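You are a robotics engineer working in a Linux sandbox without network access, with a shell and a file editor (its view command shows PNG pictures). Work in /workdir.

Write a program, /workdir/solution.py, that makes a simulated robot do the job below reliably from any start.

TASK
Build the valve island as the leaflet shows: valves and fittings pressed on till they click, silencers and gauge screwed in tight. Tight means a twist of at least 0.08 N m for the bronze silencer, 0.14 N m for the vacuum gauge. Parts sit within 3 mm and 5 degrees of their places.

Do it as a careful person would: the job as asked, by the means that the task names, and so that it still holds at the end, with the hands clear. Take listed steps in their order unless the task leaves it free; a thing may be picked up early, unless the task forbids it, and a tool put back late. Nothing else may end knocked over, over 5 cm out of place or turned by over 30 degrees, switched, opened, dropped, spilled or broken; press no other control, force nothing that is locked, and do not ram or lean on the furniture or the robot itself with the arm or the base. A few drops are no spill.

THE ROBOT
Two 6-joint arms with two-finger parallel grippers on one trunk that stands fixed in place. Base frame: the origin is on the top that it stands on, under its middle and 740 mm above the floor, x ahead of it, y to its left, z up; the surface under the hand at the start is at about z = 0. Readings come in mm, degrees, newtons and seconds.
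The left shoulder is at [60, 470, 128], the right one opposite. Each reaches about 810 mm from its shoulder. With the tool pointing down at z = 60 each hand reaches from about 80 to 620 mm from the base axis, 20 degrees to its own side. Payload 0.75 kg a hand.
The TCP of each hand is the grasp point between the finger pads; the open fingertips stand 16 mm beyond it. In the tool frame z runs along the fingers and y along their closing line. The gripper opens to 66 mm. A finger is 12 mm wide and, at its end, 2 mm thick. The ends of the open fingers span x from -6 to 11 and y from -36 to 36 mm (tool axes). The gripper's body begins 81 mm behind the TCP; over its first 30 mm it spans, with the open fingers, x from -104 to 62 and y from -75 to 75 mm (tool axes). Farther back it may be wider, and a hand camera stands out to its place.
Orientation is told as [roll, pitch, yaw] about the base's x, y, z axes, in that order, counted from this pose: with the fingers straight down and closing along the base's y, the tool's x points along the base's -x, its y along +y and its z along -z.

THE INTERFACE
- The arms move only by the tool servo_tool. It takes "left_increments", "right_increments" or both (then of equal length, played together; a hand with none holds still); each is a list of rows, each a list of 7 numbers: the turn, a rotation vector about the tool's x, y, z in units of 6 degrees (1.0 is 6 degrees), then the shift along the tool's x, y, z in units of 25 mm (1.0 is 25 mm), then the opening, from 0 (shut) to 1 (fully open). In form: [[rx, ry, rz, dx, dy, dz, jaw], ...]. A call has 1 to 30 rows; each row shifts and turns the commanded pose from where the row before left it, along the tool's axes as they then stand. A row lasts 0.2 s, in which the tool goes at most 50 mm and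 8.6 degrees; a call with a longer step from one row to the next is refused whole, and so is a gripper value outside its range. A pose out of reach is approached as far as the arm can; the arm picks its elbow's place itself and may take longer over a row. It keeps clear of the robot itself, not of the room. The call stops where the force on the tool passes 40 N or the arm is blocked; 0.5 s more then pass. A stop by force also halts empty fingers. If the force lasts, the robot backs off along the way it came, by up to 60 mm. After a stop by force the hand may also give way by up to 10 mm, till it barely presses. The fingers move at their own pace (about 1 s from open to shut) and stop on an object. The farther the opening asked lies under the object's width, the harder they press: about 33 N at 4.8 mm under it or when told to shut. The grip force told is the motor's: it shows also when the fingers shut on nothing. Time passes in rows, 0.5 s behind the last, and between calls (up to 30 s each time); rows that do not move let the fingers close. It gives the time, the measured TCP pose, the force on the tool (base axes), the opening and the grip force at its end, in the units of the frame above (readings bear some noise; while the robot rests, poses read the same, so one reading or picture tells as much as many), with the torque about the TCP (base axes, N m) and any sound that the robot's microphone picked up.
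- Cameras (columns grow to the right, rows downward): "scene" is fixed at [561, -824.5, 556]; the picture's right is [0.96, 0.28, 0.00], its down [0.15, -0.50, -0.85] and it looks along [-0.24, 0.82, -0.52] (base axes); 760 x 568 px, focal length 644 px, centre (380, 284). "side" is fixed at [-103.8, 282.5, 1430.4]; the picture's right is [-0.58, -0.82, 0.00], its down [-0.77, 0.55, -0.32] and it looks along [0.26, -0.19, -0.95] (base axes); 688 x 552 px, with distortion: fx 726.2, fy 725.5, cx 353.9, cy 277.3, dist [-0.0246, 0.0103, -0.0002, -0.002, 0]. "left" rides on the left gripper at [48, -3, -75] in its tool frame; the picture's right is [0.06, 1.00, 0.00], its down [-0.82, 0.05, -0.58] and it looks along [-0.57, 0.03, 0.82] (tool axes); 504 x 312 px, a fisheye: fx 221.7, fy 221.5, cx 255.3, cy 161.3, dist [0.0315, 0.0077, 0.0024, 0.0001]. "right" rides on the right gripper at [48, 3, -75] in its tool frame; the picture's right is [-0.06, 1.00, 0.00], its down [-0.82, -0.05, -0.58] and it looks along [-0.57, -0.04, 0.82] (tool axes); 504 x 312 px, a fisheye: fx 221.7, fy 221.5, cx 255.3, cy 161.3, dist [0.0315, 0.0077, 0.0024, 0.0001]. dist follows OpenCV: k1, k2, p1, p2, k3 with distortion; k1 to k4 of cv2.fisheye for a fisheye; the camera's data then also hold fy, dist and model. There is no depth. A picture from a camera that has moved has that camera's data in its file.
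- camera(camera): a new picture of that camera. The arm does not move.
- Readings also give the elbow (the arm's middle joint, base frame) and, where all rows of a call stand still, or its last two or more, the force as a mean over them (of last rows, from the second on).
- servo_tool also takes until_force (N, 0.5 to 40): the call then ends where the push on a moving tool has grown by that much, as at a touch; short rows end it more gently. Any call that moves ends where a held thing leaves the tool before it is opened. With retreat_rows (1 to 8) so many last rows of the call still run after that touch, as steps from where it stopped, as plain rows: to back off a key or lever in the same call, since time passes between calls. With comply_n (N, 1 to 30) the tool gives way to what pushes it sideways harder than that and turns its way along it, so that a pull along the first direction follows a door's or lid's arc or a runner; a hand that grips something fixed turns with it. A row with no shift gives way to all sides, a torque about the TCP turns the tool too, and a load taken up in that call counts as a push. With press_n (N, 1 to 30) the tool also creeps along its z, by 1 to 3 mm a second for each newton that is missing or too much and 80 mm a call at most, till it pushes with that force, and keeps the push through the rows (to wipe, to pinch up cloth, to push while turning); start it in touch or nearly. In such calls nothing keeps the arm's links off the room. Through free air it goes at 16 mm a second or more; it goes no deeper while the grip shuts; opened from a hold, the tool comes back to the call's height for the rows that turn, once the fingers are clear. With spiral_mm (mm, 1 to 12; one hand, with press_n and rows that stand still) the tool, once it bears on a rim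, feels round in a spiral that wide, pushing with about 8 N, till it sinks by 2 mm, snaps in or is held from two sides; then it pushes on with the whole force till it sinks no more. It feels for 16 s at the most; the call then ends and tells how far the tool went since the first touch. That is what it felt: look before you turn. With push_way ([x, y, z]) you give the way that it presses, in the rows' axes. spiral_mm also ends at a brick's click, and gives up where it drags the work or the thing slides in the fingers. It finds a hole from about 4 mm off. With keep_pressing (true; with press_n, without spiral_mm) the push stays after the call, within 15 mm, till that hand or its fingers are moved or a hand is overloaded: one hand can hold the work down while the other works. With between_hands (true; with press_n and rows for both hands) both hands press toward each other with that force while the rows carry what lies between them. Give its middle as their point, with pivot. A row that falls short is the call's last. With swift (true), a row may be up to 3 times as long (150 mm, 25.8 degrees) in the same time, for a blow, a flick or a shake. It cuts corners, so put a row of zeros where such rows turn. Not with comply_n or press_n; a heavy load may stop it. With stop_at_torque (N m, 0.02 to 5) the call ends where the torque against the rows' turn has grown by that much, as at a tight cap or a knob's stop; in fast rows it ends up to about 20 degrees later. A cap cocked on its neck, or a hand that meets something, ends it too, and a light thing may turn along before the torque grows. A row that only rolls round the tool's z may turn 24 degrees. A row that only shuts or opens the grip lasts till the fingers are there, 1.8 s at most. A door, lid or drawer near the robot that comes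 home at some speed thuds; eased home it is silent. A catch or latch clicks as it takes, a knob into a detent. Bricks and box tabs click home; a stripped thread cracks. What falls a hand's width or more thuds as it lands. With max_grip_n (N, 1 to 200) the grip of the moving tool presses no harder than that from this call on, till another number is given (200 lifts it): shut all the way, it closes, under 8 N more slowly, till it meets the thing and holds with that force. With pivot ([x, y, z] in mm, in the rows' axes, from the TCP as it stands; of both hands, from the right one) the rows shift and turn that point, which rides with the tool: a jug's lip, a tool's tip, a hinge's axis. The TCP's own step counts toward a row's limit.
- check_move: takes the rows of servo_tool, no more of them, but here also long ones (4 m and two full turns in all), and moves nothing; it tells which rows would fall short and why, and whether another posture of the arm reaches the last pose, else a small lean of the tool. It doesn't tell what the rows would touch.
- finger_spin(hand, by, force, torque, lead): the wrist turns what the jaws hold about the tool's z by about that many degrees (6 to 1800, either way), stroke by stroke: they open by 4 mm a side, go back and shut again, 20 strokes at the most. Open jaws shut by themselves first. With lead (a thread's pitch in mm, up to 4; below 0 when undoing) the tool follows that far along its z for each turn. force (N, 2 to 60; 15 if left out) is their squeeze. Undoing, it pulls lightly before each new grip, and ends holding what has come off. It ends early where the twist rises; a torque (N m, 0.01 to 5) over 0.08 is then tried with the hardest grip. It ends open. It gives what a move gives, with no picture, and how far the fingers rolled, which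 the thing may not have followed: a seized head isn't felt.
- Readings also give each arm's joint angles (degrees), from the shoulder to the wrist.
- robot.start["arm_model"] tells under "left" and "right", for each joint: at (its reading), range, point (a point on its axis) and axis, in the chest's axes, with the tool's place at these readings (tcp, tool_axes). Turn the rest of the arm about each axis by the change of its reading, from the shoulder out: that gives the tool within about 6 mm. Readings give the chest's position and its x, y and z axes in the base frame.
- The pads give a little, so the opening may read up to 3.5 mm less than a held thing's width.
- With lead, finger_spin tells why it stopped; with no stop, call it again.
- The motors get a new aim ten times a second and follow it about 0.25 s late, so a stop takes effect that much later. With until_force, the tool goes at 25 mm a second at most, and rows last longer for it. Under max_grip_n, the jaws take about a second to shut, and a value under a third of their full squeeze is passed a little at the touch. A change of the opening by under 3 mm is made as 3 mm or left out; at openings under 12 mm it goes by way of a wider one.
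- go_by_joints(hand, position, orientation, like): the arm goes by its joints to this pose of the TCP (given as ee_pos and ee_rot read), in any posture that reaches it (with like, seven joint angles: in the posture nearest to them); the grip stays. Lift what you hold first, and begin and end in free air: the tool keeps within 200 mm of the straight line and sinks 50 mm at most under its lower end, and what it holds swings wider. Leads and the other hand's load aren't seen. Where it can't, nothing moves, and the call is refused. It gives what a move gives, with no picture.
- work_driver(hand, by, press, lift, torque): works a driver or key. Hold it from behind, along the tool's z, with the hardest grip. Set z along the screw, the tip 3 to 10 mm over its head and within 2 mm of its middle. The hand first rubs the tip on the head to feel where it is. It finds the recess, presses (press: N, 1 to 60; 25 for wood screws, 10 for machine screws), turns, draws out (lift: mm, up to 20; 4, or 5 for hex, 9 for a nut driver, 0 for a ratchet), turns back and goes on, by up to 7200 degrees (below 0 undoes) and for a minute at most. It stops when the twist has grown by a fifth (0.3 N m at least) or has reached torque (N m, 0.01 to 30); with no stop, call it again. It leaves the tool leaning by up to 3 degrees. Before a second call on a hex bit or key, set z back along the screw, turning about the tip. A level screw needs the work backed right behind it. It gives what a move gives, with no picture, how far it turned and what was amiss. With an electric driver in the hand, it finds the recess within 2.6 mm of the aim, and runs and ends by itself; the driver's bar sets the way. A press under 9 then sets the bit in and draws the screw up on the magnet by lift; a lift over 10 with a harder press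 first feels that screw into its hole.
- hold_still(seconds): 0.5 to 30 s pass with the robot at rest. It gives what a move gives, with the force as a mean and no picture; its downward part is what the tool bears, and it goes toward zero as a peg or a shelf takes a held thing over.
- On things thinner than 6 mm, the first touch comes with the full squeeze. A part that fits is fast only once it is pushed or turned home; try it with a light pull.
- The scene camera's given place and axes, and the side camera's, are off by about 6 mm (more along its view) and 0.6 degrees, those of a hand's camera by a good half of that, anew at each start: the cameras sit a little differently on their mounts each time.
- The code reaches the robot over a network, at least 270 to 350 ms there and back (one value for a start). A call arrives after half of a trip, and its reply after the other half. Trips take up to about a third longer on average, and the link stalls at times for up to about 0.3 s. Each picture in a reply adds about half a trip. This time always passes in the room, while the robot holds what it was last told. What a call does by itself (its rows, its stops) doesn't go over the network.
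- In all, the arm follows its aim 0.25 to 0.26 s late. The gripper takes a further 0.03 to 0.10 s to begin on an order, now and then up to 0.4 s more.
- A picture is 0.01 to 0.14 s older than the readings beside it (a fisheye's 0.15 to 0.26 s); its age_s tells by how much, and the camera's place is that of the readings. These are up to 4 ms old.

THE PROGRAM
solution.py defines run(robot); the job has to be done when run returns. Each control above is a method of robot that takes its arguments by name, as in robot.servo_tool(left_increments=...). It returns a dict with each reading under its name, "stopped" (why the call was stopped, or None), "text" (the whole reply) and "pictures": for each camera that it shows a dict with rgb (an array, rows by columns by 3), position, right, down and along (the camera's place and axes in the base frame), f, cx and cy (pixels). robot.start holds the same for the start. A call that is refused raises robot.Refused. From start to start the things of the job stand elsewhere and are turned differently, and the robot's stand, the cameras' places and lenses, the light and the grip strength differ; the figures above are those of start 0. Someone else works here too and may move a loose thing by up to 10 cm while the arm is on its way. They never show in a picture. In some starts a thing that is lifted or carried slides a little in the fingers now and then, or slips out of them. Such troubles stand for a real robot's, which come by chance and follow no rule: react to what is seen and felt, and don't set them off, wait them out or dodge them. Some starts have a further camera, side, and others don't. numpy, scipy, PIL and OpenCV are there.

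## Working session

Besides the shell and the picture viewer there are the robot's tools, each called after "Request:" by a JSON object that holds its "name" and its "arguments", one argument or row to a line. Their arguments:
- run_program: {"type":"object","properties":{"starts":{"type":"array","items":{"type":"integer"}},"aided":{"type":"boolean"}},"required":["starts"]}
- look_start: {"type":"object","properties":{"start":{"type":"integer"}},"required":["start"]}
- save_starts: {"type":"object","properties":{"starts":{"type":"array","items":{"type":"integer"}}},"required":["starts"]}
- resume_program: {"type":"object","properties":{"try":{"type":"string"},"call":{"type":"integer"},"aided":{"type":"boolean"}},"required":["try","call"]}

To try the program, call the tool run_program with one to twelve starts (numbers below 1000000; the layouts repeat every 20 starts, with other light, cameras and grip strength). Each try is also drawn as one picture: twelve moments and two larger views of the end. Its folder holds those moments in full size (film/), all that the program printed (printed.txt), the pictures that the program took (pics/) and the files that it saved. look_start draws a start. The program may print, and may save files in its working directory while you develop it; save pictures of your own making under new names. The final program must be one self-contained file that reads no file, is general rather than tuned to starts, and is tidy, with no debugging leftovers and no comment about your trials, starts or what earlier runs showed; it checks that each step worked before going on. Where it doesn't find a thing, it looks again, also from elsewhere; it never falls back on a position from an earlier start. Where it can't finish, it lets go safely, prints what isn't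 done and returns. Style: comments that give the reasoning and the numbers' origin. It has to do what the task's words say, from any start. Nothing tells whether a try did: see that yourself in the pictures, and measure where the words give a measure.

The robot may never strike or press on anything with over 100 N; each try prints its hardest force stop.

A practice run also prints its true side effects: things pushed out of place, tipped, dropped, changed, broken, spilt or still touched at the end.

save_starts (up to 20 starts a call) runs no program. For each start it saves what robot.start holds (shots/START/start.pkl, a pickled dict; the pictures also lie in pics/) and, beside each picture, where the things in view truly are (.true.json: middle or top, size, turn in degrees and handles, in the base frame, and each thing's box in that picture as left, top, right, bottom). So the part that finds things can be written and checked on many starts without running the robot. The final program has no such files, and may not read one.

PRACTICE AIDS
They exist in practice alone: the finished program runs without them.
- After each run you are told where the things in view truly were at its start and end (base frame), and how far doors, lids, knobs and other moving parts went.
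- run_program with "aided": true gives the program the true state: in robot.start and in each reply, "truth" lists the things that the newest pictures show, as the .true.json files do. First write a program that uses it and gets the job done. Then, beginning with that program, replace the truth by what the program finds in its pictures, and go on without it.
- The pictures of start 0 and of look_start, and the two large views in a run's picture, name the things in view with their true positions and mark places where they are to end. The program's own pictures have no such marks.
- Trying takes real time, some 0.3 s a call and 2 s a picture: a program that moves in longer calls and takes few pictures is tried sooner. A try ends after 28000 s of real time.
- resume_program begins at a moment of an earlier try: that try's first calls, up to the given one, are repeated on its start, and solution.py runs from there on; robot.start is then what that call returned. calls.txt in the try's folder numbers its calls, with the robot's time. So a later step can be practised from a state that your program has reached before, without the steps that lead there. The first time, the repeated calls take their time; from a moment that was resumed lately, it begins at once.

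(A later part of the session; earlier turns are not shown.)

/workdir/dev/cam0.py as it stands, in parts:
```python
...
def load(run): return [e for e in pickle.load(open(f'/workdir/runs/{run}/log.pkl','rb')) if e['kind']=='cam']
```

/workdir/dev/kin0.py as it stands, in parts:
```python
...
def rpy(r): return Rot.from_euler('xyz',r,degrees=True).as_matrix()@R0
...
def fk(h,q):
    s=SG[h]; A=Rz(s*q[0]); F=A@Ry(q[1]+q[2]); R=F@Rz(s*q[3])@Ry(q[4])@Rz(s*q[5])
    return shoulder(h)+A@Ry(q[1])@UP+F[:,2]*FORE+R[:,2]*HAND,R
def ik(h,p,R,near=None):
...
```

Request:
{"name": "run_program", "arguments": {
  "starts": [0],
  "aided": true
}}

```text
start 0: the program ran to its end; ended at 220 s after 139 calls; force stops 0; side effects: none; picture: runs/005_start0/film.png
truly, at the start (base frame, mm): manifold block middle [401.0, 42.0, 25.0], turned -88.0 degrees; valve seal middle [430.0, 433.0, 18.0], turned -90.0 degrees; valve seal middle [430.0, 377.0, 18.0], turned -90.0 degrees; valve seal middle [430.0, 321.0, 18.0], turned -90.0 degrees; valve seal middle [430.0, 265.0, 18.0], turned -90.0 degrees; solenoid valve middle [386.0, -184.0, 19.0], turned 108.0 degrees; push-in fitting middle [524.0, 449.0, 8.0], turned -91.0 degrees; solenoid valve middle [509.0, -233.0, 18.0], turned 0.0 degrees; push-in fitting middle [483.0, 252.0, 16.0], turned 174.0 degrees; solenoid valve middle [255.0, -334.0, 19.0], turned 99.0 degrees; push-in fitting middle [486.0, 345.0, 16.0], turned -112.0 degrees; solenoid valve middle [216.0, -250.0, 15.0], turned 180.0 degrees; push-in fitting middle [258.0, 304.0, 16.0], turned -142.0 degrees; bronze silencer middle [240.0, -172.0, 18.0], turned 76.0 degrees; bronze silencer middle [304.0, -169.0, 18.0], turned 170.0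 degrees; vacuum gauge middle [532.0, -374.0, 21.0], turned 90.0 degrees
truly, at the end (base frame, mm): manifold block middle [401.0, 42.0, 25.0], turned -88.0 degrees; valve seal middle [430.0, 433.0, 18.0], turned -90.0 degrees; valve seal middle [430.0, 377.0, 18.0], turned -90.0 degrees; valve seal middle [430.0, 321.0, 18.0], turned -90.0 degrees; valve seal middle [430.0, 265.0, 18.0], turned -90.0 degrees; solenoid valve middle [386.0, -184.0, 19.0], turned 108.0 degrees; push-in fitting middle [524.0, 449.0, 8.0], turned -91.0 degrees; solenoid valve middle [509.0, -233.0, 18.0], turned 0.0 degrees; push-in fitting middle [483.0, 252.0, 16.0], turned 174.0 degrees; solenoid valve middle [255.0, -334.0, 19.0], turned 99.0 degrees; push-in fitting middle [486.0, 345.0, 16.0], turned -112.0 degrees; solenoid valve middle [216.0, -250.0, 15.0], turned 180.0 degrees; push-in fitting middle [258.0, 304.0, 16.0], turned -142.0 degrees; bronze silencer middle [240.0, -172.0, 18.0], turned 76.0 degrees; bronze silencer middle [304.0, -169.0, 18.0], turned 170.0 degrees; vacuum gauge middle [532.0, -374.0, 21.0], turned 90.0 degrees
```

```bash
cd /workdir; cat runs/005_start0/printed.txt | cut -c1-190 | head -80
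```

```text
skip [47.79   nan   nan   nan   nan   nan]
skip [54.73   nan   nan   nan   nan   nan]
right [ 52.82  47.64  42.13  -8.    96.49 -56.1 ] [-0.14  0.29 -1.01 -0.    0.   -0.26] [ 0.26 -6.34 -1.04 -1.26 -0.08  0.1 ] 0.74 0.0 0.6
right [ 51.81  27.88  72.98   4.29  70.59 -22.73] [-0.08  0.42 -0.2   0.14  0.17 -0.07] [ 3.71 -0.64 -2.61 -0.91 -0.2  -2.39] 0.82 0.5 0.5
right [63.45 38.24 56.74 -5.99 79.16 43.51] [-0.03  0.05 -0.43 -0.04  0.36  0.01] [ 0.08 -1.05 -0.99 -0.57  0.13  0.14] 0.83 0.4 0.8
right [55.59 47.49 39.47  6.44 95.16 79.68] [-0.15  0.01 -0.19  0.16  0.01 -0.05] [-0.41 -1.01  0.02 -0.39 -0.05 -0.24] 0.78 0.3 0.4
right [40.26 32.69 68.6  42.12 69.79 97.23] [-0.04  0.18  0.34 -0.02 -0.23 -0.3 ] [-1.18  0.22  0.93 -0.58  0.17 -0.25] 0.9 0.5 0.4
skip [42.01   nan   nan   nan   nan   nan]
skip [49.69   nan   nan   nan   nan   nan]
left [ 46.77  32.8   68.99  -8.7   83.58 -60.34] [ 0.11 -0.08 -0.09  0.02  0.01  0.13] [-14.41 -10.42   1.2   -3.04   1.42  -2.06] 0.85 0.1 1.3
left [ 43.54  17.12  89.63   5.87  66.79 -34.4 ] [-0.09  0.17 -0.26  0.25  0.18 -0.16] [-1.04 -0.18 -0.19 -0.59 -0.14 -0.07] 0.75 0.6 0.9
left [56.78 23.24 81.51 -5.1  70.1  32.61] [ 0.06 -0.22  0.06 -0.12  0.18 -0.08] [ 3.7   0.34  0.5   0.81 -0.45 -0.28] 0.76 0.6 0.8
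left [49.08 30.63 69.07  5.85 83.69 67.02] [-0.13  0.07 -0.26  0.24  0.08  0.12] [-0.39  1.17  0.09 -0.25 -0.1   0.17] 0.72 0.4 0.7
left [31.14 23.83 82.92 43.13 71.65 81.16] [-0.18  0.07  0.07 -0.11 -0.16 -0.13] [ 0.72 -1.87  0.75 -1.06  0.    0.2 ] 0.93 0.9 0.7
left [ 0.79 -0.05 -0.26 -1.25 -2.19  2.93] [-1.48 -0.2   3.87  0.14  0.17  0.1 ]
right [ 0.48  0.27 -0.31 -1.63 -1.45 -2.07] [-1.49  1.69 -1.52 -0.09  0.28  0.19]
[406.34  40.54   0.     0.     0.   -87.8 ] [0.74 0.88 0.87 0.44 1.07 0.39 0.67 1.26 0.89 0.85]
swing [ 0.17 -1.4  -0.61] [-0.27 -0.03  0.05  0.39 -0.01 -0.46]
 glide [ 0.43 -0.12  0.63] [-0.18 -0.13  0.01  0.23 -0.22 -0.41]
   settle [ 0.2   0.62 -0.48] [ 0.09  0.1   0.09 -0.44 -0.22  0.33] [-0.26  0.02 -0.11  0.04 -0.6  -0.36]
   settle [0.33 0.45 1.2 ] [ 0.12  0.11 -0.43  0.25  0.61  0.12] [ 0.14  1.55  0.52 -0.14  0.02  0.24]
   settle [-0.16 -0.86 -1.87] [-0.1   0.07  0.33 -0.26 -0.36 -0.09] [ 0.04  1.62 -0.22  0.02  0.17  0.03]
   settle [-0.72  0.94 -0.12] [ 0.05  0.07 -0.24  0.73  0.19 -0.29] [-0.2   1.69  0.61  0.32 -0.15 -0.18]
   settle [ 0.52 -0.59 -0.51] [-0.06  0.03  0.17 -0.47 -0.2   0.6 ] [ 0.03  1.72 -0.28  0.28  0.16 -0.06]
   settle [-0.68 -0.55 -0.5 ] [-0.08 -0.04  0.01  0.53  0.1  -0.69] [-0.34  1.68  0.79  0.39 -0.25 -0.27]
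 glide [-0.66  0.03  0.94] [ 0.04 -0.15 -0.14  0.54  0.3  -0.68]
swing [-0.89 -0.93  2.37] [ 0.01 -0.43  0.07 -0.35  0.21  0.3 ]
 glide [ 0.38 -1.48  1.7 ] [-0.19 -0.26  0.02 -0.05  0.17 -0.03]
   settle [-0.41 -0.05 -2.57] [-0.    0.22  0.15  0.25 -0.09 -0.55] [-0.31  0.08 -0.05 -0.    0.42 -0.27]
   settle [-0.5   0.53 -1.91] [ 0.22  0.21 -0.05 -0.85  0.02  1.05] [-0.08  1.83  0.97 -0.42 -0.06  0.31]
   settle [ 0.17  0.29 -0.56] [-0.14  0.15 -0.09  0.76  0.19 -1.01] [ 0.07  1.98 -0.19 -0.09  0.11 -0.23]
   settle [-0.01 -0.46 -1.4 ] [-0.04  0.15 -0.04 -0.24  0.18  0.28] [-0.26  2.13 -0.23  0.09  0.8  -0.42]
   settle [-0.9   0.52  0.11] [ 0.07 -0.05  0.03  0.14  0.12  0.06] [-0.18  2.08 -0.21 -0.19  0.92  0.11]
   settle [ 1.9  -0.48  1.46] [ 0.03 -0.07 -0.02 -0.74 -0.56  0.47] [ 0.14  0.46  0.84 -0.5   0.36  0.52]
 glide [ 0.37 -0.15  0.44] [-0.12 -0.03  0.05  0.64 -0.08 -0.76]
swing [-0.33  1.97 -1.19] [ 0.18  0.14  0.09  0.12 -0.32 -0.11]
 glide [-0.47 -0.03  0.9 ] [ 0.   -0.14 -0.06  0.2   0.18 -0.08]
   settle [-0.24 -0.28  0.02] [-0.05 -0.05  0.02  0.14  0.04 -0.06] [ 0.12 -0.15 -0.24  0.59  0.58 -0.34]
 glide [-0.29 -0.74  1.28] [-0.11 -0.19 -0.1   0.32  0.29 -0.18]
swing [ 1.31 -0.48  1.83] [-0.25 -0.3   0.08  0.1  -0.27 -0.38]
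 glide [ 0.32  0.3  -0.15] [-0.08 -0.01  0.06  0.11 -0.24 -0.26]
   settle [-0.46  0.32 -0.18] [ 0.19  0.18 -0.22 -0.23  0.37  0.45] [-0.06  0.29  0.7   0.13 -0.03 -0.09]
   settle [ 0.13 -0.32 -1.13] [-0.16  0.2  -0.11  0.34  0.19 -0.46] [ 0.07  2.02 -0.47  0.04  0.67 -0.07]
   settle [ 0.39  0.03 -1.5 ] [-0.05  0.1   0.19 -0.05 -0.35 -0.04] [-0.26  2.12 -0.28  0.42  0.32 -0.59]
   settle [-1.34  0.28  0.52] [ 0.19 -0.03 -0.09  0.03  0.29  0.42] [-0.07  2.09  0.69  0.02  0.09 -0.13]
   settle [1.07 0.1  0.75] [-0.23 -0.02 -0.13  0.26 -0.05 -0.49] [-0.01  0.54 -0.5   0.26  0.55 -0.14]
   settle [-0.16 -0.65 -0.76] [ 0.15 -0.03  0.23 -0.45 -0.09  0.16] [-0.16  0.53 -0.27  0.23 -0.05 -0.46]
 glide [-0.03  0.43  0.14] [-0.04 -0.01 -0.02  0.17 -0.1   0.14]
swing [-0.13  1.58 -0.15] [ 0.61  0.24 -0.17 -0.59 -0.13  0.97]
 glide [-0.98  0.18  0.86] [ 0.37 -0.2  -0.07 -0.47  0.21  0.68]
   settle [ 0.66 -0.44 -0.65] [-0.44  0.1   0.1   0.59 -0.11 -0.85] [ 0.1  -0.22 -0.17 -0.13  0.45  0.11]
   settle [ 0.3  -0.44 -0.52] [ 0.14  0.11 -0.05 -0.51  0.05  0.27] [-0.05  1.01  0.84 -0.22 -0.02 -0.1 ]
   settle [0.48 0.69 0.25] [ 0.04  0.11 -0.09  0.05 -0.12  0.11] [ 0.28  1.12 -0.31 -0.59  0.37  0.49]
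   settle [-0.28  0.65  0.04] [-0.02  0.07 -0.04  0.32  0.04  0.08] [ 0.26  1.19 -0.35 -0.32 -0.1   0.46]
   settle [ 0.37 -1.61 -0.92] [-0.46  0.02  0.11  0.25  0.15 -0.91] [-0.17  1.21 -0.23  0.35  0.01 -0.53]
   settle [ 0.01  0.12 -0.06] [ 0.3  -0.01 -0.01 -0.54 -0.1   0.88] [-0.16  1.19  0.82 -0.19  0.42 -0.12]
 glide [0.34 0.17 0.91] [ 0.24 -0.12 -0.08 -0.52 -0.08  0.72]
swing [-0.64 -1.9   1.94] [ 0.09 -0.45  0.16 -0.56  0.24  0.34]
 glide [ 0.12 -0.93  1.41] [-0.11 -0.23  0.04  0.08  0.13 -0.08]
   settle [ 0.77  0.46 -0.32] [-0.01  0.2  -0.21 -0.13  0.08 -0.24] [-0.24  0.09  0.69  0.13  0.57  0.04]
   settle [-1.33  1.1  -2.17] [ 0.23  0.2   0.14 -0.01 -0.22  0.24] [-0.    1.85 -0.24 -0.31  0.35 -0.2 ]
   settle [-0.33 -0.65 -1.26] [-0.11  0.12 -0.01  0.27  0.29  0.04] [ 0.17  1.96  0.82 -0.02  0.12  0.31]
   settle [1.41 0.25 1.18] [ 0.03  0.01 -0.18 -0.51 -0.08  0.07] [-0.08  1.97  0.64 -0.1   0.55  0.34]
   settle [-0.1  -0.16 -0.07] [-0.19 -0.    0.03  0.61  0.05 -0.56] [ 0.02  1.96 -0.39  0.09  0.09 -0.28]
 glide [ 0.15 -0.27  0.97] [-0.06 -0.1  -0.06  0.06  0.13 -0.19]
swing [0.6  0.89 0.7 ] [ 0.1   0.24 -0.5  -0.22  0.45  0.01]
 glide [ 0.44 -1.69  1.94] [-0.32 -0.17 -0.21  0.07  0.59 -0.26]
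   settle [-0.31  0.32 -0.81] [ 0.07 -0.01  0.21  0.07 -0.32 -0.25] [-0.37 -0.08 -0.2   0.31  0.62 -0.7 ]
   settle [ 0.43 -0.29  0.14] [ 0.07  0.03 -0.12 -0.42  0.07  0.45] [-0.01 -0.04  0.74 -0.11  0.17 -0.25]
   settle [-0.12  0.61  0.31] [-0.01  0.03 -0.07  0.25  0.08  0.02] [-0.02  1.5  -0.39 -0.28  0.76  0.24]
   settle [-0.05 -1.08 -1.38] [-0.06  0.02  0.23 -0.14 -0.2  -0.19] [-0.07  1.51 -0.16  0.    0.56  0.04]
   settle [-0.32  2.21  1.68] [ 0.27 -0.01 -0.31 -0.01  0.17  0.47] [-0.08  1.49  0.6  -0.43  0.22  0.03]
   settle [ 0.47 -0.6  -1.21] [-0.18 -0.    0.34  0.37 -0.51 -0.35] [ 0.03  1.49 -0.13 -0.05  0.22  0.16]
 glide [-0.31  0.42  1.81] [ 0.12 -0.2  -0.13 -0.22  0.2   0.38]
swing [ 3.   -0.93 -0.75] [-0.29  0.14 -0.   -0.22 -0.41 -0.49]
 glide [-0.08 -0.08 -0.02] [ 0.04 -0.2   0.26 -0.04 -0.38 -0.5 ]
   settle [ 0.42  0.32 -0.2 ] [-0.15  0.18 -0.15  0.29  0.12  0.17] [ 0.01  0.04  0.98  0.04 -0.41 -0.53]
   settle [ 1.47 -1.16 -0.49] [-0.14  0.19 -0.18 -0.33  0.18  0.42] [-0.42  1.67 -0.26  0.13  0.28 -0.28]
   settle [-1.84  1.33 -0.95] [ 0.17  0.17  0.    0.36  0.16 -0.59] [-0.25  1.84 -0.26  0.06  0.43 -0.39]
   settle [ 0.31 -2.14 -0.44] [-0.24 -0.11  0.17 -0.11  0.12  0.22] [-0.21  1.73 -0.09  0.38  0.55 -0.65]
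```

```bash
cd /workdir; cat > tmp/t3.py <<'E'
import sys; sys.path.insert(0,'dev')
from kin0 import *
np.set_printoptions(suppress=True,linewidth=170,precision=2)
L=[e for e in pickle.load(open(f'runs/004_start0/log.pkl','rb')) if e['kind']=='go']
d=[]
for e in L:
    h=e['h']; o=e['o']; q=np.delete(o[h+'_joint angles'],2); p,R=fk(h,q)
    d.append(np.r_[o[h+'_ee_pos']-p,Rot.from_matrix(rpy(o[h+'_ee_rot'])@R.T).as_rotvec(degrees=True)])
d=np.array(d); print(d.mean(0),d.std(0))
for e in L[-42:-10]:
    o=e['o']; h='right'; print(ik(h,e['p'],e['R']),np.delete(o[h+'_joint angles'],2),ik(h,np.array(o[h+'_ee_pos']),rpy(o[h+'_ee_rot']))-np.delete(o[h+'_joint angles'],2),np.delete(o['left_joint angles'],2),o['left_ee_pos'])
E
python3 tmp/t3.py
```

```text
[ 0.07  0.05  0.05  0.02 -0.02 -0.02] [0.24 0.23 0.32 0.06 0.05 0.06]
[51.95 16.2  91.62 -9.11 53.87 26.14] [51.7 16.4 92.5 -8.7 54.1 26. ] [-0.03 -0.02 -0.01 -0.05  0.    0.08] [ 29.  -19.  112.2   0.   88.1  29.2] [282.4, 347.1, 214.6]
[51.74 16.42 91.29 -9.02 53.95 25.88] [51.6 16.7 92.  -8.7 54.1 25.8] [ 0.02  0.02 -0.03  0.01  0.04 -0.02] [ 29.  -19.  112.2   0.   88.1  29.2] [282.3, 347.2, 214.5]
[51.53 16.65 90.95 -8.92 54.03 25.61] [51.4 16.8 91.8 -8.6 54.1 25.5] [ 0.01  0.03 -0.02 -0.06  0.01  0.06] [ 29.  -19.  112.2   0.   88.1  29.2] [282.2, 347.3, 214.4]
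[51.32 16.87 90.61 -8.83 54.11 25.35] [51.3 16.9 91.5 -8.6 54.1 25.3] [-0.05 -0.07  0.03  0.03  0.    0.02] [ 29.  -19.  112.2   0.   88.1  29.2] [282.1, 347.4, 214.4]
[51.12 17.1  90.27 -8.74 54.19 25.08] [51.  17.1 91.2 -8.5 54.2 25. ] [ 0.07  0.03  0.02 -0.01 -0.11  0.12] [ 29.  -19.  112.3  -0.1  88.1  29.2] [281.8, 347.3, 214.4]
[50.91 17.33 89.92 -8.65 54.28 24.82] [50.8 17.3 90.8 -8.4 54.2 24.8] [ 0.03  0.02  0.06  0.06 -0.1  -0.03] [ 29.  -19.1 112.3  -0.1  88.1  29.2] [281.7, 347.4, 214.4]
[51.12 17.1  90.27 -8.74 54.19 25.08] [50.9 17.3 90.8 -8.4 54.3 24.8] [ 0.02  0.08 -0.08 -0.02  0.01  0.1 ] [ 29.  -19.1 112.3  -0.1  88.1  29.2] [281.6, 347.5, 214.4]
[51.32 16.87 90.61 -8.83 54.11 25.35] [50.9 17.4 90.8 -8.4 54.3 24.8] [ 0.04 -0.06 -0.02 -0.05 -0.11  0.04] [ 29.  -19.1 112.3  -0.1  88.1  29.2] [281.5, 347.6, 214.4]
[51.53 16.65 90.95 -8.92 54.03 25.61] [51.3 17.4 90.8 -8.5 54.3 25.2] [-0.02 -0.09  0.08 -0.01 -0.15  0.1 ] [ 29.  -19.1 112.3  -0.1  88.1  29.2] [281.5, 347.6, 214.4]
[51.74 16.42 91.29 -9.02 53.95 25.88] [51.4 17.4 90.9 -8.5 54.3 25.4] [ 0.03 -0.05 -0.02 -0.07  0.05  0.08] [ 28.9 -19.1 112.3  -0.1  88.1  29.2] [281.4, 347.7, 214.4]
[51.95 16.2  91.62 -9.11 53.87 26.14] [51.6 17.3 91.4 -8.6 54.3 25.6] [-0.03  0.04  0.01  0.01 -0.15 -0.01] [ 28.9 -19.2 112.4  -0.1  88.1  29.2] [281.3, 347.7, 214.4]
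[52.16 15.98 91.96 -9.2  53.79 26.41] [51.9 17.3 91.8 -8.8 54.2 26. ] [ 0.    0.    0.03 -0.01 -0.02  0.08] [ 28.9 -19.2 112.4  -0.1  88.1  29.2] [281.3, 347.8, 214.4]
[52.38 15.76 92.28 -9.3  53.72 26.68] [52.1 17.3 92.1 -8.8 54.1 26.2] [-0.09  0.02 -0.08  0.04  0.07 -0.01] [ 28.9 -19.2 112.4  -0.1  88.1  29.2] [281.4, 348.1, 214.6]
[52.59 15.54 92.61 -9.39 53.65 26.95] [52.2 17.3 92.4 -8.9 54.1 26.4] [ 0.04 -0.04  0.05 -0.04 -0.13  0.14] [ 28.9 -19.2 112.4  -0.1  88.1  29.2] [281.4, 348.1, 214.6]
[52.76 15.82 92.18 -9.43 53.81 27.12] [52.4 17.3 92.4 -8.9 54.1 26.6] [ 0.01 -0.02  0.07 -0.1  -0.14  0.15] [ 28.9 -19.2 112.4  -0.1  88.1  29.2] [281.4, 348.1, 214.7]
[52.92 16.11 91.76 -9.48 53.98 27.28] [52.6 17.3 92.4 -9.  54.1 26.8] [-0.01 -0.03 -0.04 -0.05  0.01  0.14] [ 28.9 -19.2 112.4  -0.1  88.1  29.2] [281.4, 348.1, 214.7]
[53.08 16.4  91.32 -9.52 54.14 27.43] [52.8 17.2 92.3 -9.1 54.1 27.1] [ 0.07  0.05  0.01 -0.   -0.12  0.03] [ 28.9 -19.2 112.4  -0.1  88.1  29.2] [281.3, 348.1, 214.8]
[53.24 16.69 90.89 -9.57 54.31 27.59] [53.  17.2 91.9 -9.1 54.2 27.2] [ 0.06  0.03 -0.02 -0.11 -0.05  0.22] [ 28.9 -19.3 112.4  -0.1  88.1  29.2] [281.3, 348.1, 214.9]
[53.4  16.98 90.45 -9.61 54.48 27.75] [53.2 17.2 91.4 -9.2 54.3 27.4] [-0.03  0.06  0.01  0.05 -0.05  0.03] [ 28.9 -19.3 112.4  -0.1  88.1  29.2] [281.3, 348.2, 215.0]
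[53.56 17.27 90.01 -9.65 54.65 27.9 ] [53.3 17.4 90.8 -9.2 54.6 27.5] [-0.01 -0.06  0.04  0.06 -0.08 -0.03] [ 28.9 -19.3 112.4  -0.1  88.1  29.2] [281.3, 348.2, 215.1]
[53.4  16.98 90.45 -9.61 54.48 27.75] [53.3 17.4 90.7 -9.2 54.7 27.5] [-0.01 -0.    0.03  0.06 -0.13 -0.04] [ 28.9 -19.3 112.3  -0.1  88.1  29.2] [281.3, 348.2, 215.1]
[53.24 16.69 90.89 -9.57 54.31 27.59] [53.3 17.4 90.7 -9.2 54.7 27.5] [-0.05 -0.01  0.04  0.04 -0.12  0.03] [ 28.9 -19.3 112.3  -0.1  88.1  29.2] [281.2, 348.1, 215.1]
[53.08 16.4  91.32 -9.52 54.14 27.43] [53.1 17.4 91.  -9.2 54.6 27.4] [ 0.02  0.06 -0.05  0.01  0.04  0.06] [ 28.9 -19.3 112.3  -0.1  88.1  29.2] [281.1, 348.1, 215.2]
[52.92 16.11 91.76 -9.48 53.98 27.28] [53.  17.4 91.3 -9.2 54.6 27.3] [-0.03  0.01  0.07  0.03 -0.12  0.05] [ 28.9 -19.3 112.3  -0.1  88.2  29.1] [281.1, 348.1, 215.2]
[52.76 15.82 92.18 -9.43 53.81 27.12] [52.8 17.4 91.9 -9.2 54.2 27.2] [ 0.01 -0.03  0.01  0.03 -0.02  0.07] [ 28.9 -19.3 112.3  -0.1  88.2  29.1] [281.1, 348.1, 215.3]
[52.59 15.54 92.61 -9.39 53.65 26.95] [52.6 17.4 92.3 -9.1 54.1 27. ] [ 0.06  0.02  0.   -0.09 -0.03  0.09] [ 29.  -19.3 112.3  -0.1  88.2  29.1] [281.1, 348.1, 215.3]
[52.43 15.25 93.03 -9.34 53.49 26.79] [52.4 17.4 92.6 -9.1 53.9 26.8] [-0.01 -0.04  0.06  0.02 -0.08  0.02] [ 29.  -19.4 112.3  -0.1  88.2  29.1] [281.1, 348.1, 215.4]
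[52.26 14.97 93.45 -9.3  53.33 26.62] [52.3 17.4 93.1 -9.  53.8 26.7] [-0.04 -0.03 -0.03 -0.03 -0.1   0.  ] [ 29.  -19.4 112.3  -0.1  88.2  29.1] [281.1, 348.1, 215.4]
[52.26 14.85 93.22 -9.25 53.67 26.55] [52.2 17.3 93.2 -9.  53.7 26.6] [ 0.02  0.02  0.04 -0.03 -0.12  0.09] [ 29.  -19.4 112.3  -0.1  88.2  29.1] [281.0, 348.1, 215.5]
[52.26 14.73 92.99 -9.21 54.01 26.48] [52.2 17.3 93.2 -9.  53.8 26.6] [ 0.03 -0.08  0.11 -0.08 -0.05  0.12] [ 29.  -19.4 112.3  -0.1  88.2  29.1] [281.0, 348.1, 215.5]
[52.26 14.62 92.76 -9.17 54.36 26.42] [52.2 17.2 93.2 -8.9 54.2 26.4] [ 0.03 -0.01 -0.07 -0.07  0.05  0.13] [ 29.  -19.4 112.3  -0.1  88.2  29.1] [281.0, 348.2, 215.5]
[52.26 14.51 92.53 -9.13 54.7  26.35] [52.1 17.1 93.1 -8.8 54.6 26.2] [ 0.03 -0.03  0.05 -0.1  -0.05  0.08] [ 29.  -19.4 112.3  -0.1  88.2  29.1] [280.9, 348.2, 215.6]
```

```bash
cd /workdir && ls -la . src dev runs && cat build.sh && cat src/a_head.py src/b_arm.py
```

```text
.:
total 76
drwxr-xr-x  9 agent agent  4096 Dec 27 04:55 .
drwxr-xr-x 22 root  root   4096 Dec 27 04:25 ..
-rwxr-xr-x  1 agent agent   180 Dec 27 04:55 build.sh
drwxr-xr-x  2 agent agent  4096 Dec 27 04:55 dev
drwxr-xr-x  2 agent agent  4096 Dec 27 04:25 pics
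drwxr-xr-x  8 agent agent  4096 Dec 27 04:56 runs
drwxr-xr-x 22 agent agent  4096 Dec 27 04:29 shots
-rw-r--r--  1 agent agent 31683 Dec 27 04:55 solution.py
drwxr-xr-x  2 agent agent  4096 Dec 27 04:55 src
drwxr-xr-x  3 agent agent  4096 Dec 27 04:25 start0
drwxr-xr-x  2 agent agent  4096 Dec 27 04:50 tmp

dev:
total 80
drwxr-xr-x 2 agent agent  4096 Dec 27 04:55 .
drwxr-xr-x 9 agent agent  4096 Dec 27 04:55 ..
-rw-r--r-- 1 agent agent  1209 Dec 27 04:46 ba.py
-rw-r--r-- 1 agent agent  1423 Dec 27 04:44 cam0.py
-rw-r--r-- 1 agent agent   921 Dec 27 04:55 dbg.py
-rw-r--r-- 1 agent agent  1487 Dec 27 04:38 e1.py
-rw-r--r-- 1 agent agent  2667 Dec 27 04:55 e2.py
-rw-r--r-- 1 agent agent  6561 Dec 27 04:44 fit0.py
-rw-r--r-- 1 agent agent  5046 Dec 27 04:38 kin0.py
-rw-r--r-- 1 agent agent 28095 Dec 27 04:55 lib.py
-rw-r--r-- 1 agent agent  1421 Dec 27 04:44 man0.py
-rw-r--r-- 1 agent agent   667 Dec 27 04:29 mont.py

runs:
total 32
drwxr-xr-x 8 agent agent 4096 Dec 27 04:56 .
drwxr-xr-x 9 agent agent 4096 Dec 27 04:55 ..
drwxr-xr-x 4 agent agent 4096 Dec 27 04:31 002_start0
drwxr-xr-x 4 agent agent 4096 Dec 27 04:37 003_start0
drwxr-xr-x 4 agent agent 4096 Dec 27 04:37 003_start4
drwxr-xr-x 4 agent agent 4096 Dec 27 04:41 004_start0
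drwxr-xr-x 4 agent agent 4096 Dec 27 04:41 004_start4
drwxr-xr-x 4 agent agent 4096 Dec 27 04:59 005_start0

src:
total 44
drwxr-xr-x 2 agent agent  4096 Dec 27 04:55 .
drwxr-xr-x 9 agent agent  4096 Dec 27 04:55 ..
-rw-r--r-- 1 agent agent  1831 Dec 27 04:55 a_head.py
-rw-r--r-- 1 agent agent 11383 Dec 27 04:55 b_arm.py
-rw-r--r-- 1 agent agent  4693 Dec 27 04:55 c_model.py
-rw-r--r-- 1 agent agent 10188 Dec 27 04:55 d_view.py
#!/bin/bash
# usage: build.sh [dev files...]
cd /workdir; cat src/*.py > dev/lib.py; cat src/*.py "$@" > solution.py; python3 -c "import ast;ast.parse(open('solution.py').read())"
"""Builds the valve island with two arms."""
import cv2
import numpy as np
from scipy.optimize import least_squares
from scipy.spatial.transform import Rotation

cv2.setNumThreads(1)


class Trouble(Exception):
    """A step did not work out; the caller looks again and plans anew."""


# ---------------------------------------------------------------- poses (4 x 4, mm and degrees)

def shift(x=0.0, y=0.0, z=0.0):
    pose = np.eye(4)
    pose[:3, 3] = x, y, z
    return pose


def _turn(i, j, degrees):
    c, s = np.cos(np.radians(degrees)), np.sin(np.radians(degrees))
    pose = np.eye(4)
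    pose[i, i], pose[i, j], pose[j, i], pose[j, j] = c, -s, s, c
    return pose


def rot_x(degrees):
    return _turn(1, 2, degrees)


def rot_y(degrees):
    return _turn(2, 0, degrees)


def rot_z(degrees):
    return _turn(0, 1, degrees)


def make_pose(axes, place):
    pose = np.eye(4)
    pose[:3, :3], pose[:3, 3] = axes, place
    return pose


def inverse(pose):
    return make_pose(pose[:3, :3].T, -pose[:3, :3].T @ pose[:3, 3])


def apply(pose, points):
    return np.asarray(points, float) @ pose[:3, :3].T + pose[:3, 3]


def from_vector(six):
    """Pose from a shift and a rotation vector."""
    return make_pose(Rotation.from_rotvec(six[3:], degrees=True).as_matrix(), six[:3])


def to_vector(pose):
    return np.r_[pose[:3, 3], Rotation.from_matrix(pose[:3, :3]).as_rotvec(degrees=True)]


def between(a, b, share):
    return a @ from_vector(to_vector(inverse(a) @ b) * share)


def wrap(degrees):
    return (degrees + 180) % 360 - 180


def heading(vector):
    return np.degrees(np.arctan2(vector[1], vector[0]))


def unit(vector):
    return vector / (np.linalg.norm(vector, axis=-1, keepdims=True) + 1e-12)


FINGERS_DOWN = rot_y(180)       # the tool's pose that the readings' angles are counted from


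# ---------------------------------------------------------------- the arms

# Link lengths and joint ranges as robot.start["arm_model"] gives them. Its third joint is fixed and left out.
UPPER_ARM = np.array([59.55, 0.0, 300.0])
FOREARM, WRIST_TO_TCP = 300.0, 199.7
JOINT_LOW = np.array([-175.0, -104, 2, -175, -105, -175])
JOINT_HIGH = np.array([175.0, 70, 178, 175, 126, 175])
SIGN = {"left": -1, "right": 1}         # the left arm counts its waist and its two rolls the other way round
FULL_GAP = 66.0


def shoulder_of(side):
    return np.array([60.0, -470.0 * SIGN[side], 128.0])


def links(side, q):
    """The frames of the upper arm (at the shoulder), the forearm (at the elbow), the wrist and the tool."""
    s = SIGN[side]
    upper = shift(*shoulder_of(side)) @ rot_z(s * q[0]) @ rot_y(q[1])
    fore = upper @ shift(*UPPER_ARM) @ rot_y(q[2])
    wrist = fore @ shift(z=FOREARM) @ rot_z(s * q[3])
    return upper, fore, wrist, wrist @ rot_y(q[4]) @ rot_z(s * q[5]) @ shift(z=WRIST_TO_TCP)


def forward(side, q):
    return links(side, q)[3]


def jacobian(side, q):
    """Columns: the TCP's shift (mm) and the tool's turn (degrees) for a degree of each joint."""
    upper, fore, wrist, tool = links(side, q)
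    s = SIGN[side]
    axes = np.array([[0, 0, s], upper[:3, 1], fore[:3, 1], s * wrist[:3, 2], wrist[:3, 1], s * tool[:3, 2]])
    points = np.array([f[:3, 3] for f in (upper, upper, fore, wrist, wrist, wrist)])
    return np.vstack([np.radians(np.cross(axes, tool[:3, 3] - points)).T, axes.T])


def backward(side, tools):
    """Joint angles (elbow up, wrist not flipped) for one tool pose or a stack of them; NaN where out of reach."""
    s = SIGN[side]
    wrist = tools[..., :3, 3] - WRIST_TO_TCP * tools[..., :3, 2] - shoulder_of(side)
    waist = np.arctan2(wrist[..., 1], wrist[..., 0])
    upper, crook = np.linalg.norm(UPPER_ARM), np.arctan2(UPPER_ARM[0], UPPER_ARM[2])
    cos_bend = ((wrist ** 2).sum(-1) - upper ** 2 - FOREARM ** 2) / (2 * upper * FOREARM)
    bend = np.arccos(np.where(np.abs(cos_bend) < 1, cos_bend, np.nan))
    lean = (np.arctan2(np.hypot(wrist[..., 0], wrist[..., 1]), wrist[..., 2])
            - np.arctan2(FOREARM * np.sin(bend), upper + FOREARM * cos_bend))
    cw, sw, cp, sp = np.cos(waist), np.sin(waist), np.cos(lean + bend), np.sin(lean + bend)
    fore = np.stack([np.stack(row, -1) for row in
                     ((cw * cp, sw * cp, -sp), (-sw, cw, 0 * cw), (cw * sp, sw * sp, cp))], -2)
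    m = fore @ tools[..., :3, :3]
    return np.degrees(np.stack([s * waist, lean - crook, bend + crook, s * np.arctan2(m[..., 1, 2], m[..., 0, 2]),
                                np.arccos(np.clip(m[..., 2, 2], -1, 1)),
                                s * np.arctan2(m[..., 2, 1], -m[..., 2, 0])], -1))


class Arm:
    """One arm. It keeps three things apart: the command, the motors' readings and the true joint angles.

    The true angles are the readings plus six offsets, which calibrate() finds. The readings trail the command by
    the sag and the friction of each joint; moves add that trail to the command beforehand.
    """

    def __init__(self, robot, side):
        self.robot, self.side = robot, side
        self.offset = np.zeros(6)
        self.trail_fix = np.zeros((2, 6))       # what this arm's trail has beyond the rule in trail()
        self.take(robot.start)
        self.jaw = min(1.0, (self.gap + 0.5) / FULL_GAP)
        self.command = self.q.copy()
        self.way = np.zeros(6)                  # the way each joint went last
        picture = robot.start["pictures"][side]
        axes = Rotation.from_matrix(np.array([picture["right"], picture["down"], picture["along"]]).T).as_matrix()
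        self.told_mount = inverse(self.tool) @ make_pose(axes, picture["position"])
        self.mount = self.told_mount            # the camera in the tool's frame

    def take(self, reply):
        """Notes a reply's readings. The joint angles come rounded to 0.1 degrees, so the pose refines them."""
        self.reply = reply
        rough = np.delete(reply[self.side + "_joint angles"], 2)
        turn = Rotation.from_euler("xyz", reply[self.side + "_ee_rot"], degrees=True).as_matrix()
        tool = forward(self.side, rough)
        miss = np.r_[reply[self.side + "_ee_pos"] - tool[:3, 3],
                     Rotation.from_matrix(turn @ FINGERS_DOWN[:3, :3] @ tool[:3, :3].T).as_rotvec(degrees=True)]
        weight = np.array([1, 1, 1, 3, 3, 3.0])
        rows = np.vstack([jacobian(self.side, rough) * weight[:, None], 3 * np.eye(6)])
        self.q = rough + np.linalg.lstsq(rows, np.r_[miss * weight, np.zeros(6)], rcond=None)[0]
        self.gap = reply[self.side + "_finger_gap"]
        self.force = np.array(reply[self.side + "_contact_force"])

    @property
    def tool(self):
        return forward(self.side, self.q + self.offset)

    def joints_for(self, tools):
        return backward(self.side, tools) - self.offset

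    def trail(self, q, way):
        """Reading minus command for joints that come to rest after going the given ways (+1, -1).

        The numbers are a fit to a hundred free moves. Only the shoulder's depend on the posture, by the torque
        (N m) with which the arm's weight loads it.
        """
        upper, fore, wrist, tool = links(self.side, q)
        out = unit(np.cross(upper[:3, 1], [0, 0, 1.0]))
        elbow, hand, tcp = ((f[:3, 3] - upper[:3, 3]) @ out / 1000 for f in (fore, wrist, tool))
        load = 9.81 * (0.78 * elbow + 0.92 * hand + 0.36 * tcp)
        rising = np.array([-0.17, -0.25 + 0.07 * load, -0.2, -0.25, -0.25, -0.28]) + self.trail_fix[0]
        falling = np.array([0.17, 0.8 + 0.215 * load, 1.05, 0.25, 0.35, 0.28]) + self.trail_fix[1]
        return np.where(way > 0, rising, np.where(way < 0, falling, (rising + falling) / 2))

    def call(self, control, **arguments):
        self.take(getattr(self.robot, control)(**arguments))
        return self.reply

    def play(self, commands, rest=0, **options):
        """Sends joint commands as rows, one or more to each, and tells whether all of them were carried out."""
        rows, q = [], self.command
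        for goal in commands:
            parts = 1
            while True:
                tools = [forward(self.side, q + (goal - q) * i / parts) for i in range(parts + 1)]
                steps = np.array([to_vector(inverse(a) @ b) for a, b in zip(tools, tools[1:])])
                # A row may go 50 mm and 8.6 degrees.
                if np.linalg.norm(steps[:, :3], axis=1).max() < 48 and np.linalg.norm(steps[:, 3:], axis=1).max() < 8.4:
                    break
                parts += 1
            rows += [[*(step[3:] / 6), *(step[:3] / 25), self.jaw] for step in steps]
            q = goal
        rows += [[0, 0, 0, 0, 0, 0, self.jaw]] * rest
        self.command = q
        for first in range(0, len(rows), 30):
            chunk = [[float(v) for v in row] for row in rows[first:first + 30]]
            reply = self.call("servo_tool", **{self.side + "_increments": chunk}, **options)
            if reply["stopped"] or "out of reach" in reply["text"]:
                self.lose_track()
                return False
        return True

    def lose_track(self):
        """After a stop the robot has set the command anew, near to where the arm stands."""
        self.command, self.way = self.q.copy(), np.zeros(6)

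    def follow(self, path, rest=0, **options):
        """Takes the readings along a path of joint angles, a row to each."""
        commands, q, way = [], self.q, self.way.copy()
        held = self.q - self.command
        for goal in path:
            going = np.abs(goal - q) > 0.02
            turned = going & (np.sign(goal - q) != way)
            way = np.where(going, np.sign(goal - q), way)
            held = np.where(going, self.trail(goal, way), held)
            if not commands and turned.any() and len(path) > 1:
                commands.append(q - held)       # takes up the friction first, so that all joints set off together
            commands.append(goal - held)
            q = goal
        start, done = self.q, self.play(commands, rest, **options)
        if done:
            self.way = way
        return done

    def glide(self, tool, step=6.0, **options):
        """Takes the tool to a pose in a straight line, by step mm a row."""
        start = self.tool
        gap = to_vector(inverse(start) @ tool)
        count = int(np.ceil(max(np.linalg.norm(gap[:3]) / step, np.linalg.norm(gap[3:]) / min(step, 6.0), 1)))
        path = self.joints_for(np.array([between(start, tool, (i + 1) / count) for i in range(count)]))
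        if not np.isfinite(path).all() or np.abs(np.diff(np.vstack([self.q, path]), axis=0)).max() > 40:
            raise Trouble("a straight move is out of reach")
        return self.follow(path, **options)

    def swing(self, goals, **options):
        """Goes through the given joint angles, straight in joint space, at up to 40 mm and 7.5 degrees a row."""
        path, q = [], self.q
        for goal in goals:
            tools = [forward(self.side, q + (goal - q) * i / 8) for i in range(9)]
            steps = np.array([to_vector(inverse(a) @ b) for a, b in zip(tools, tools[1:])])
            count = int(np.ceil(8 * max(np.linalg.norm(steps[:, :3], axis=1).max() / 40,
                                        np.linalg.norm(steps[:, 3:], axis=1).max() / 7.5, 0.1)))
            path += [q + (goal - q) * (i + 1) / count for i in range(count)]
            q = goal
        return self.follow(path, **options)

    def settle(self, tool, tolerance=0.5, tries=6):
        """Nudges the joints till the TCP is within tolerance (mm) of a pose near by. Returns what is left."""
        for attempt in range(tries + 1):
            miss = self.joints_for(tool) - self.q
            moves = jacobian(self.side, self.q) * miss
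            left = np.linalg.norm(moves[:3].sum(1))
            if attempt == tries or (left < tolerance and np.linalg.norm(moves[3:].sum(1)) < 1.5 * tolerance):
                return left
            going = np.linalg.norm(moves[:3], axis=0) + np.linalg.norm(moves[3:], axis=0) > 0.45 * tolerance
            way = np.where(going, np.sign(miss), self.way)
            # A joint that turns back must first cross its friction; a little less is asked, so as not to overshoot.
            crossing = 0.85 * (self.trail(self.q, self.way) - self.trail(self.q, way))
            if not self.play([self.command + np.where(going, miss + crossing, 0)]):
                raise Trouble("the arm was stopped")
            self.way = way

    def set_gap(self, gap, rows=1, **options):
        self.jaw = float(np.clip(gap / FULL_GAP, 0, 1))
        self.play([], rows, **options)

    def resync(self):
        """Sets the command to a known pose without moving the arm much; contact calls leave it unknown."""
        goal = self.q - self.trail(self.q, 0.5 * self.way)
        tool = forward(self.side, goal)
        angles = Rotation.from_matrix((tool @ FINGERS_DOWN)[:3, :3]).as_euler("xyz", degrees=True)
        self.call("go_by_joints", hand=self.side, position=tool[:3, 3].tolist(), orientation=angles.tolist(),
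                  like=np.insert(goal, 2, 0).tolist())
        self.command = goal

    def look(self):
        picture = self.robot.camera(camera=self.side)["pictures"][self.side]
        return View(picture, self)
```

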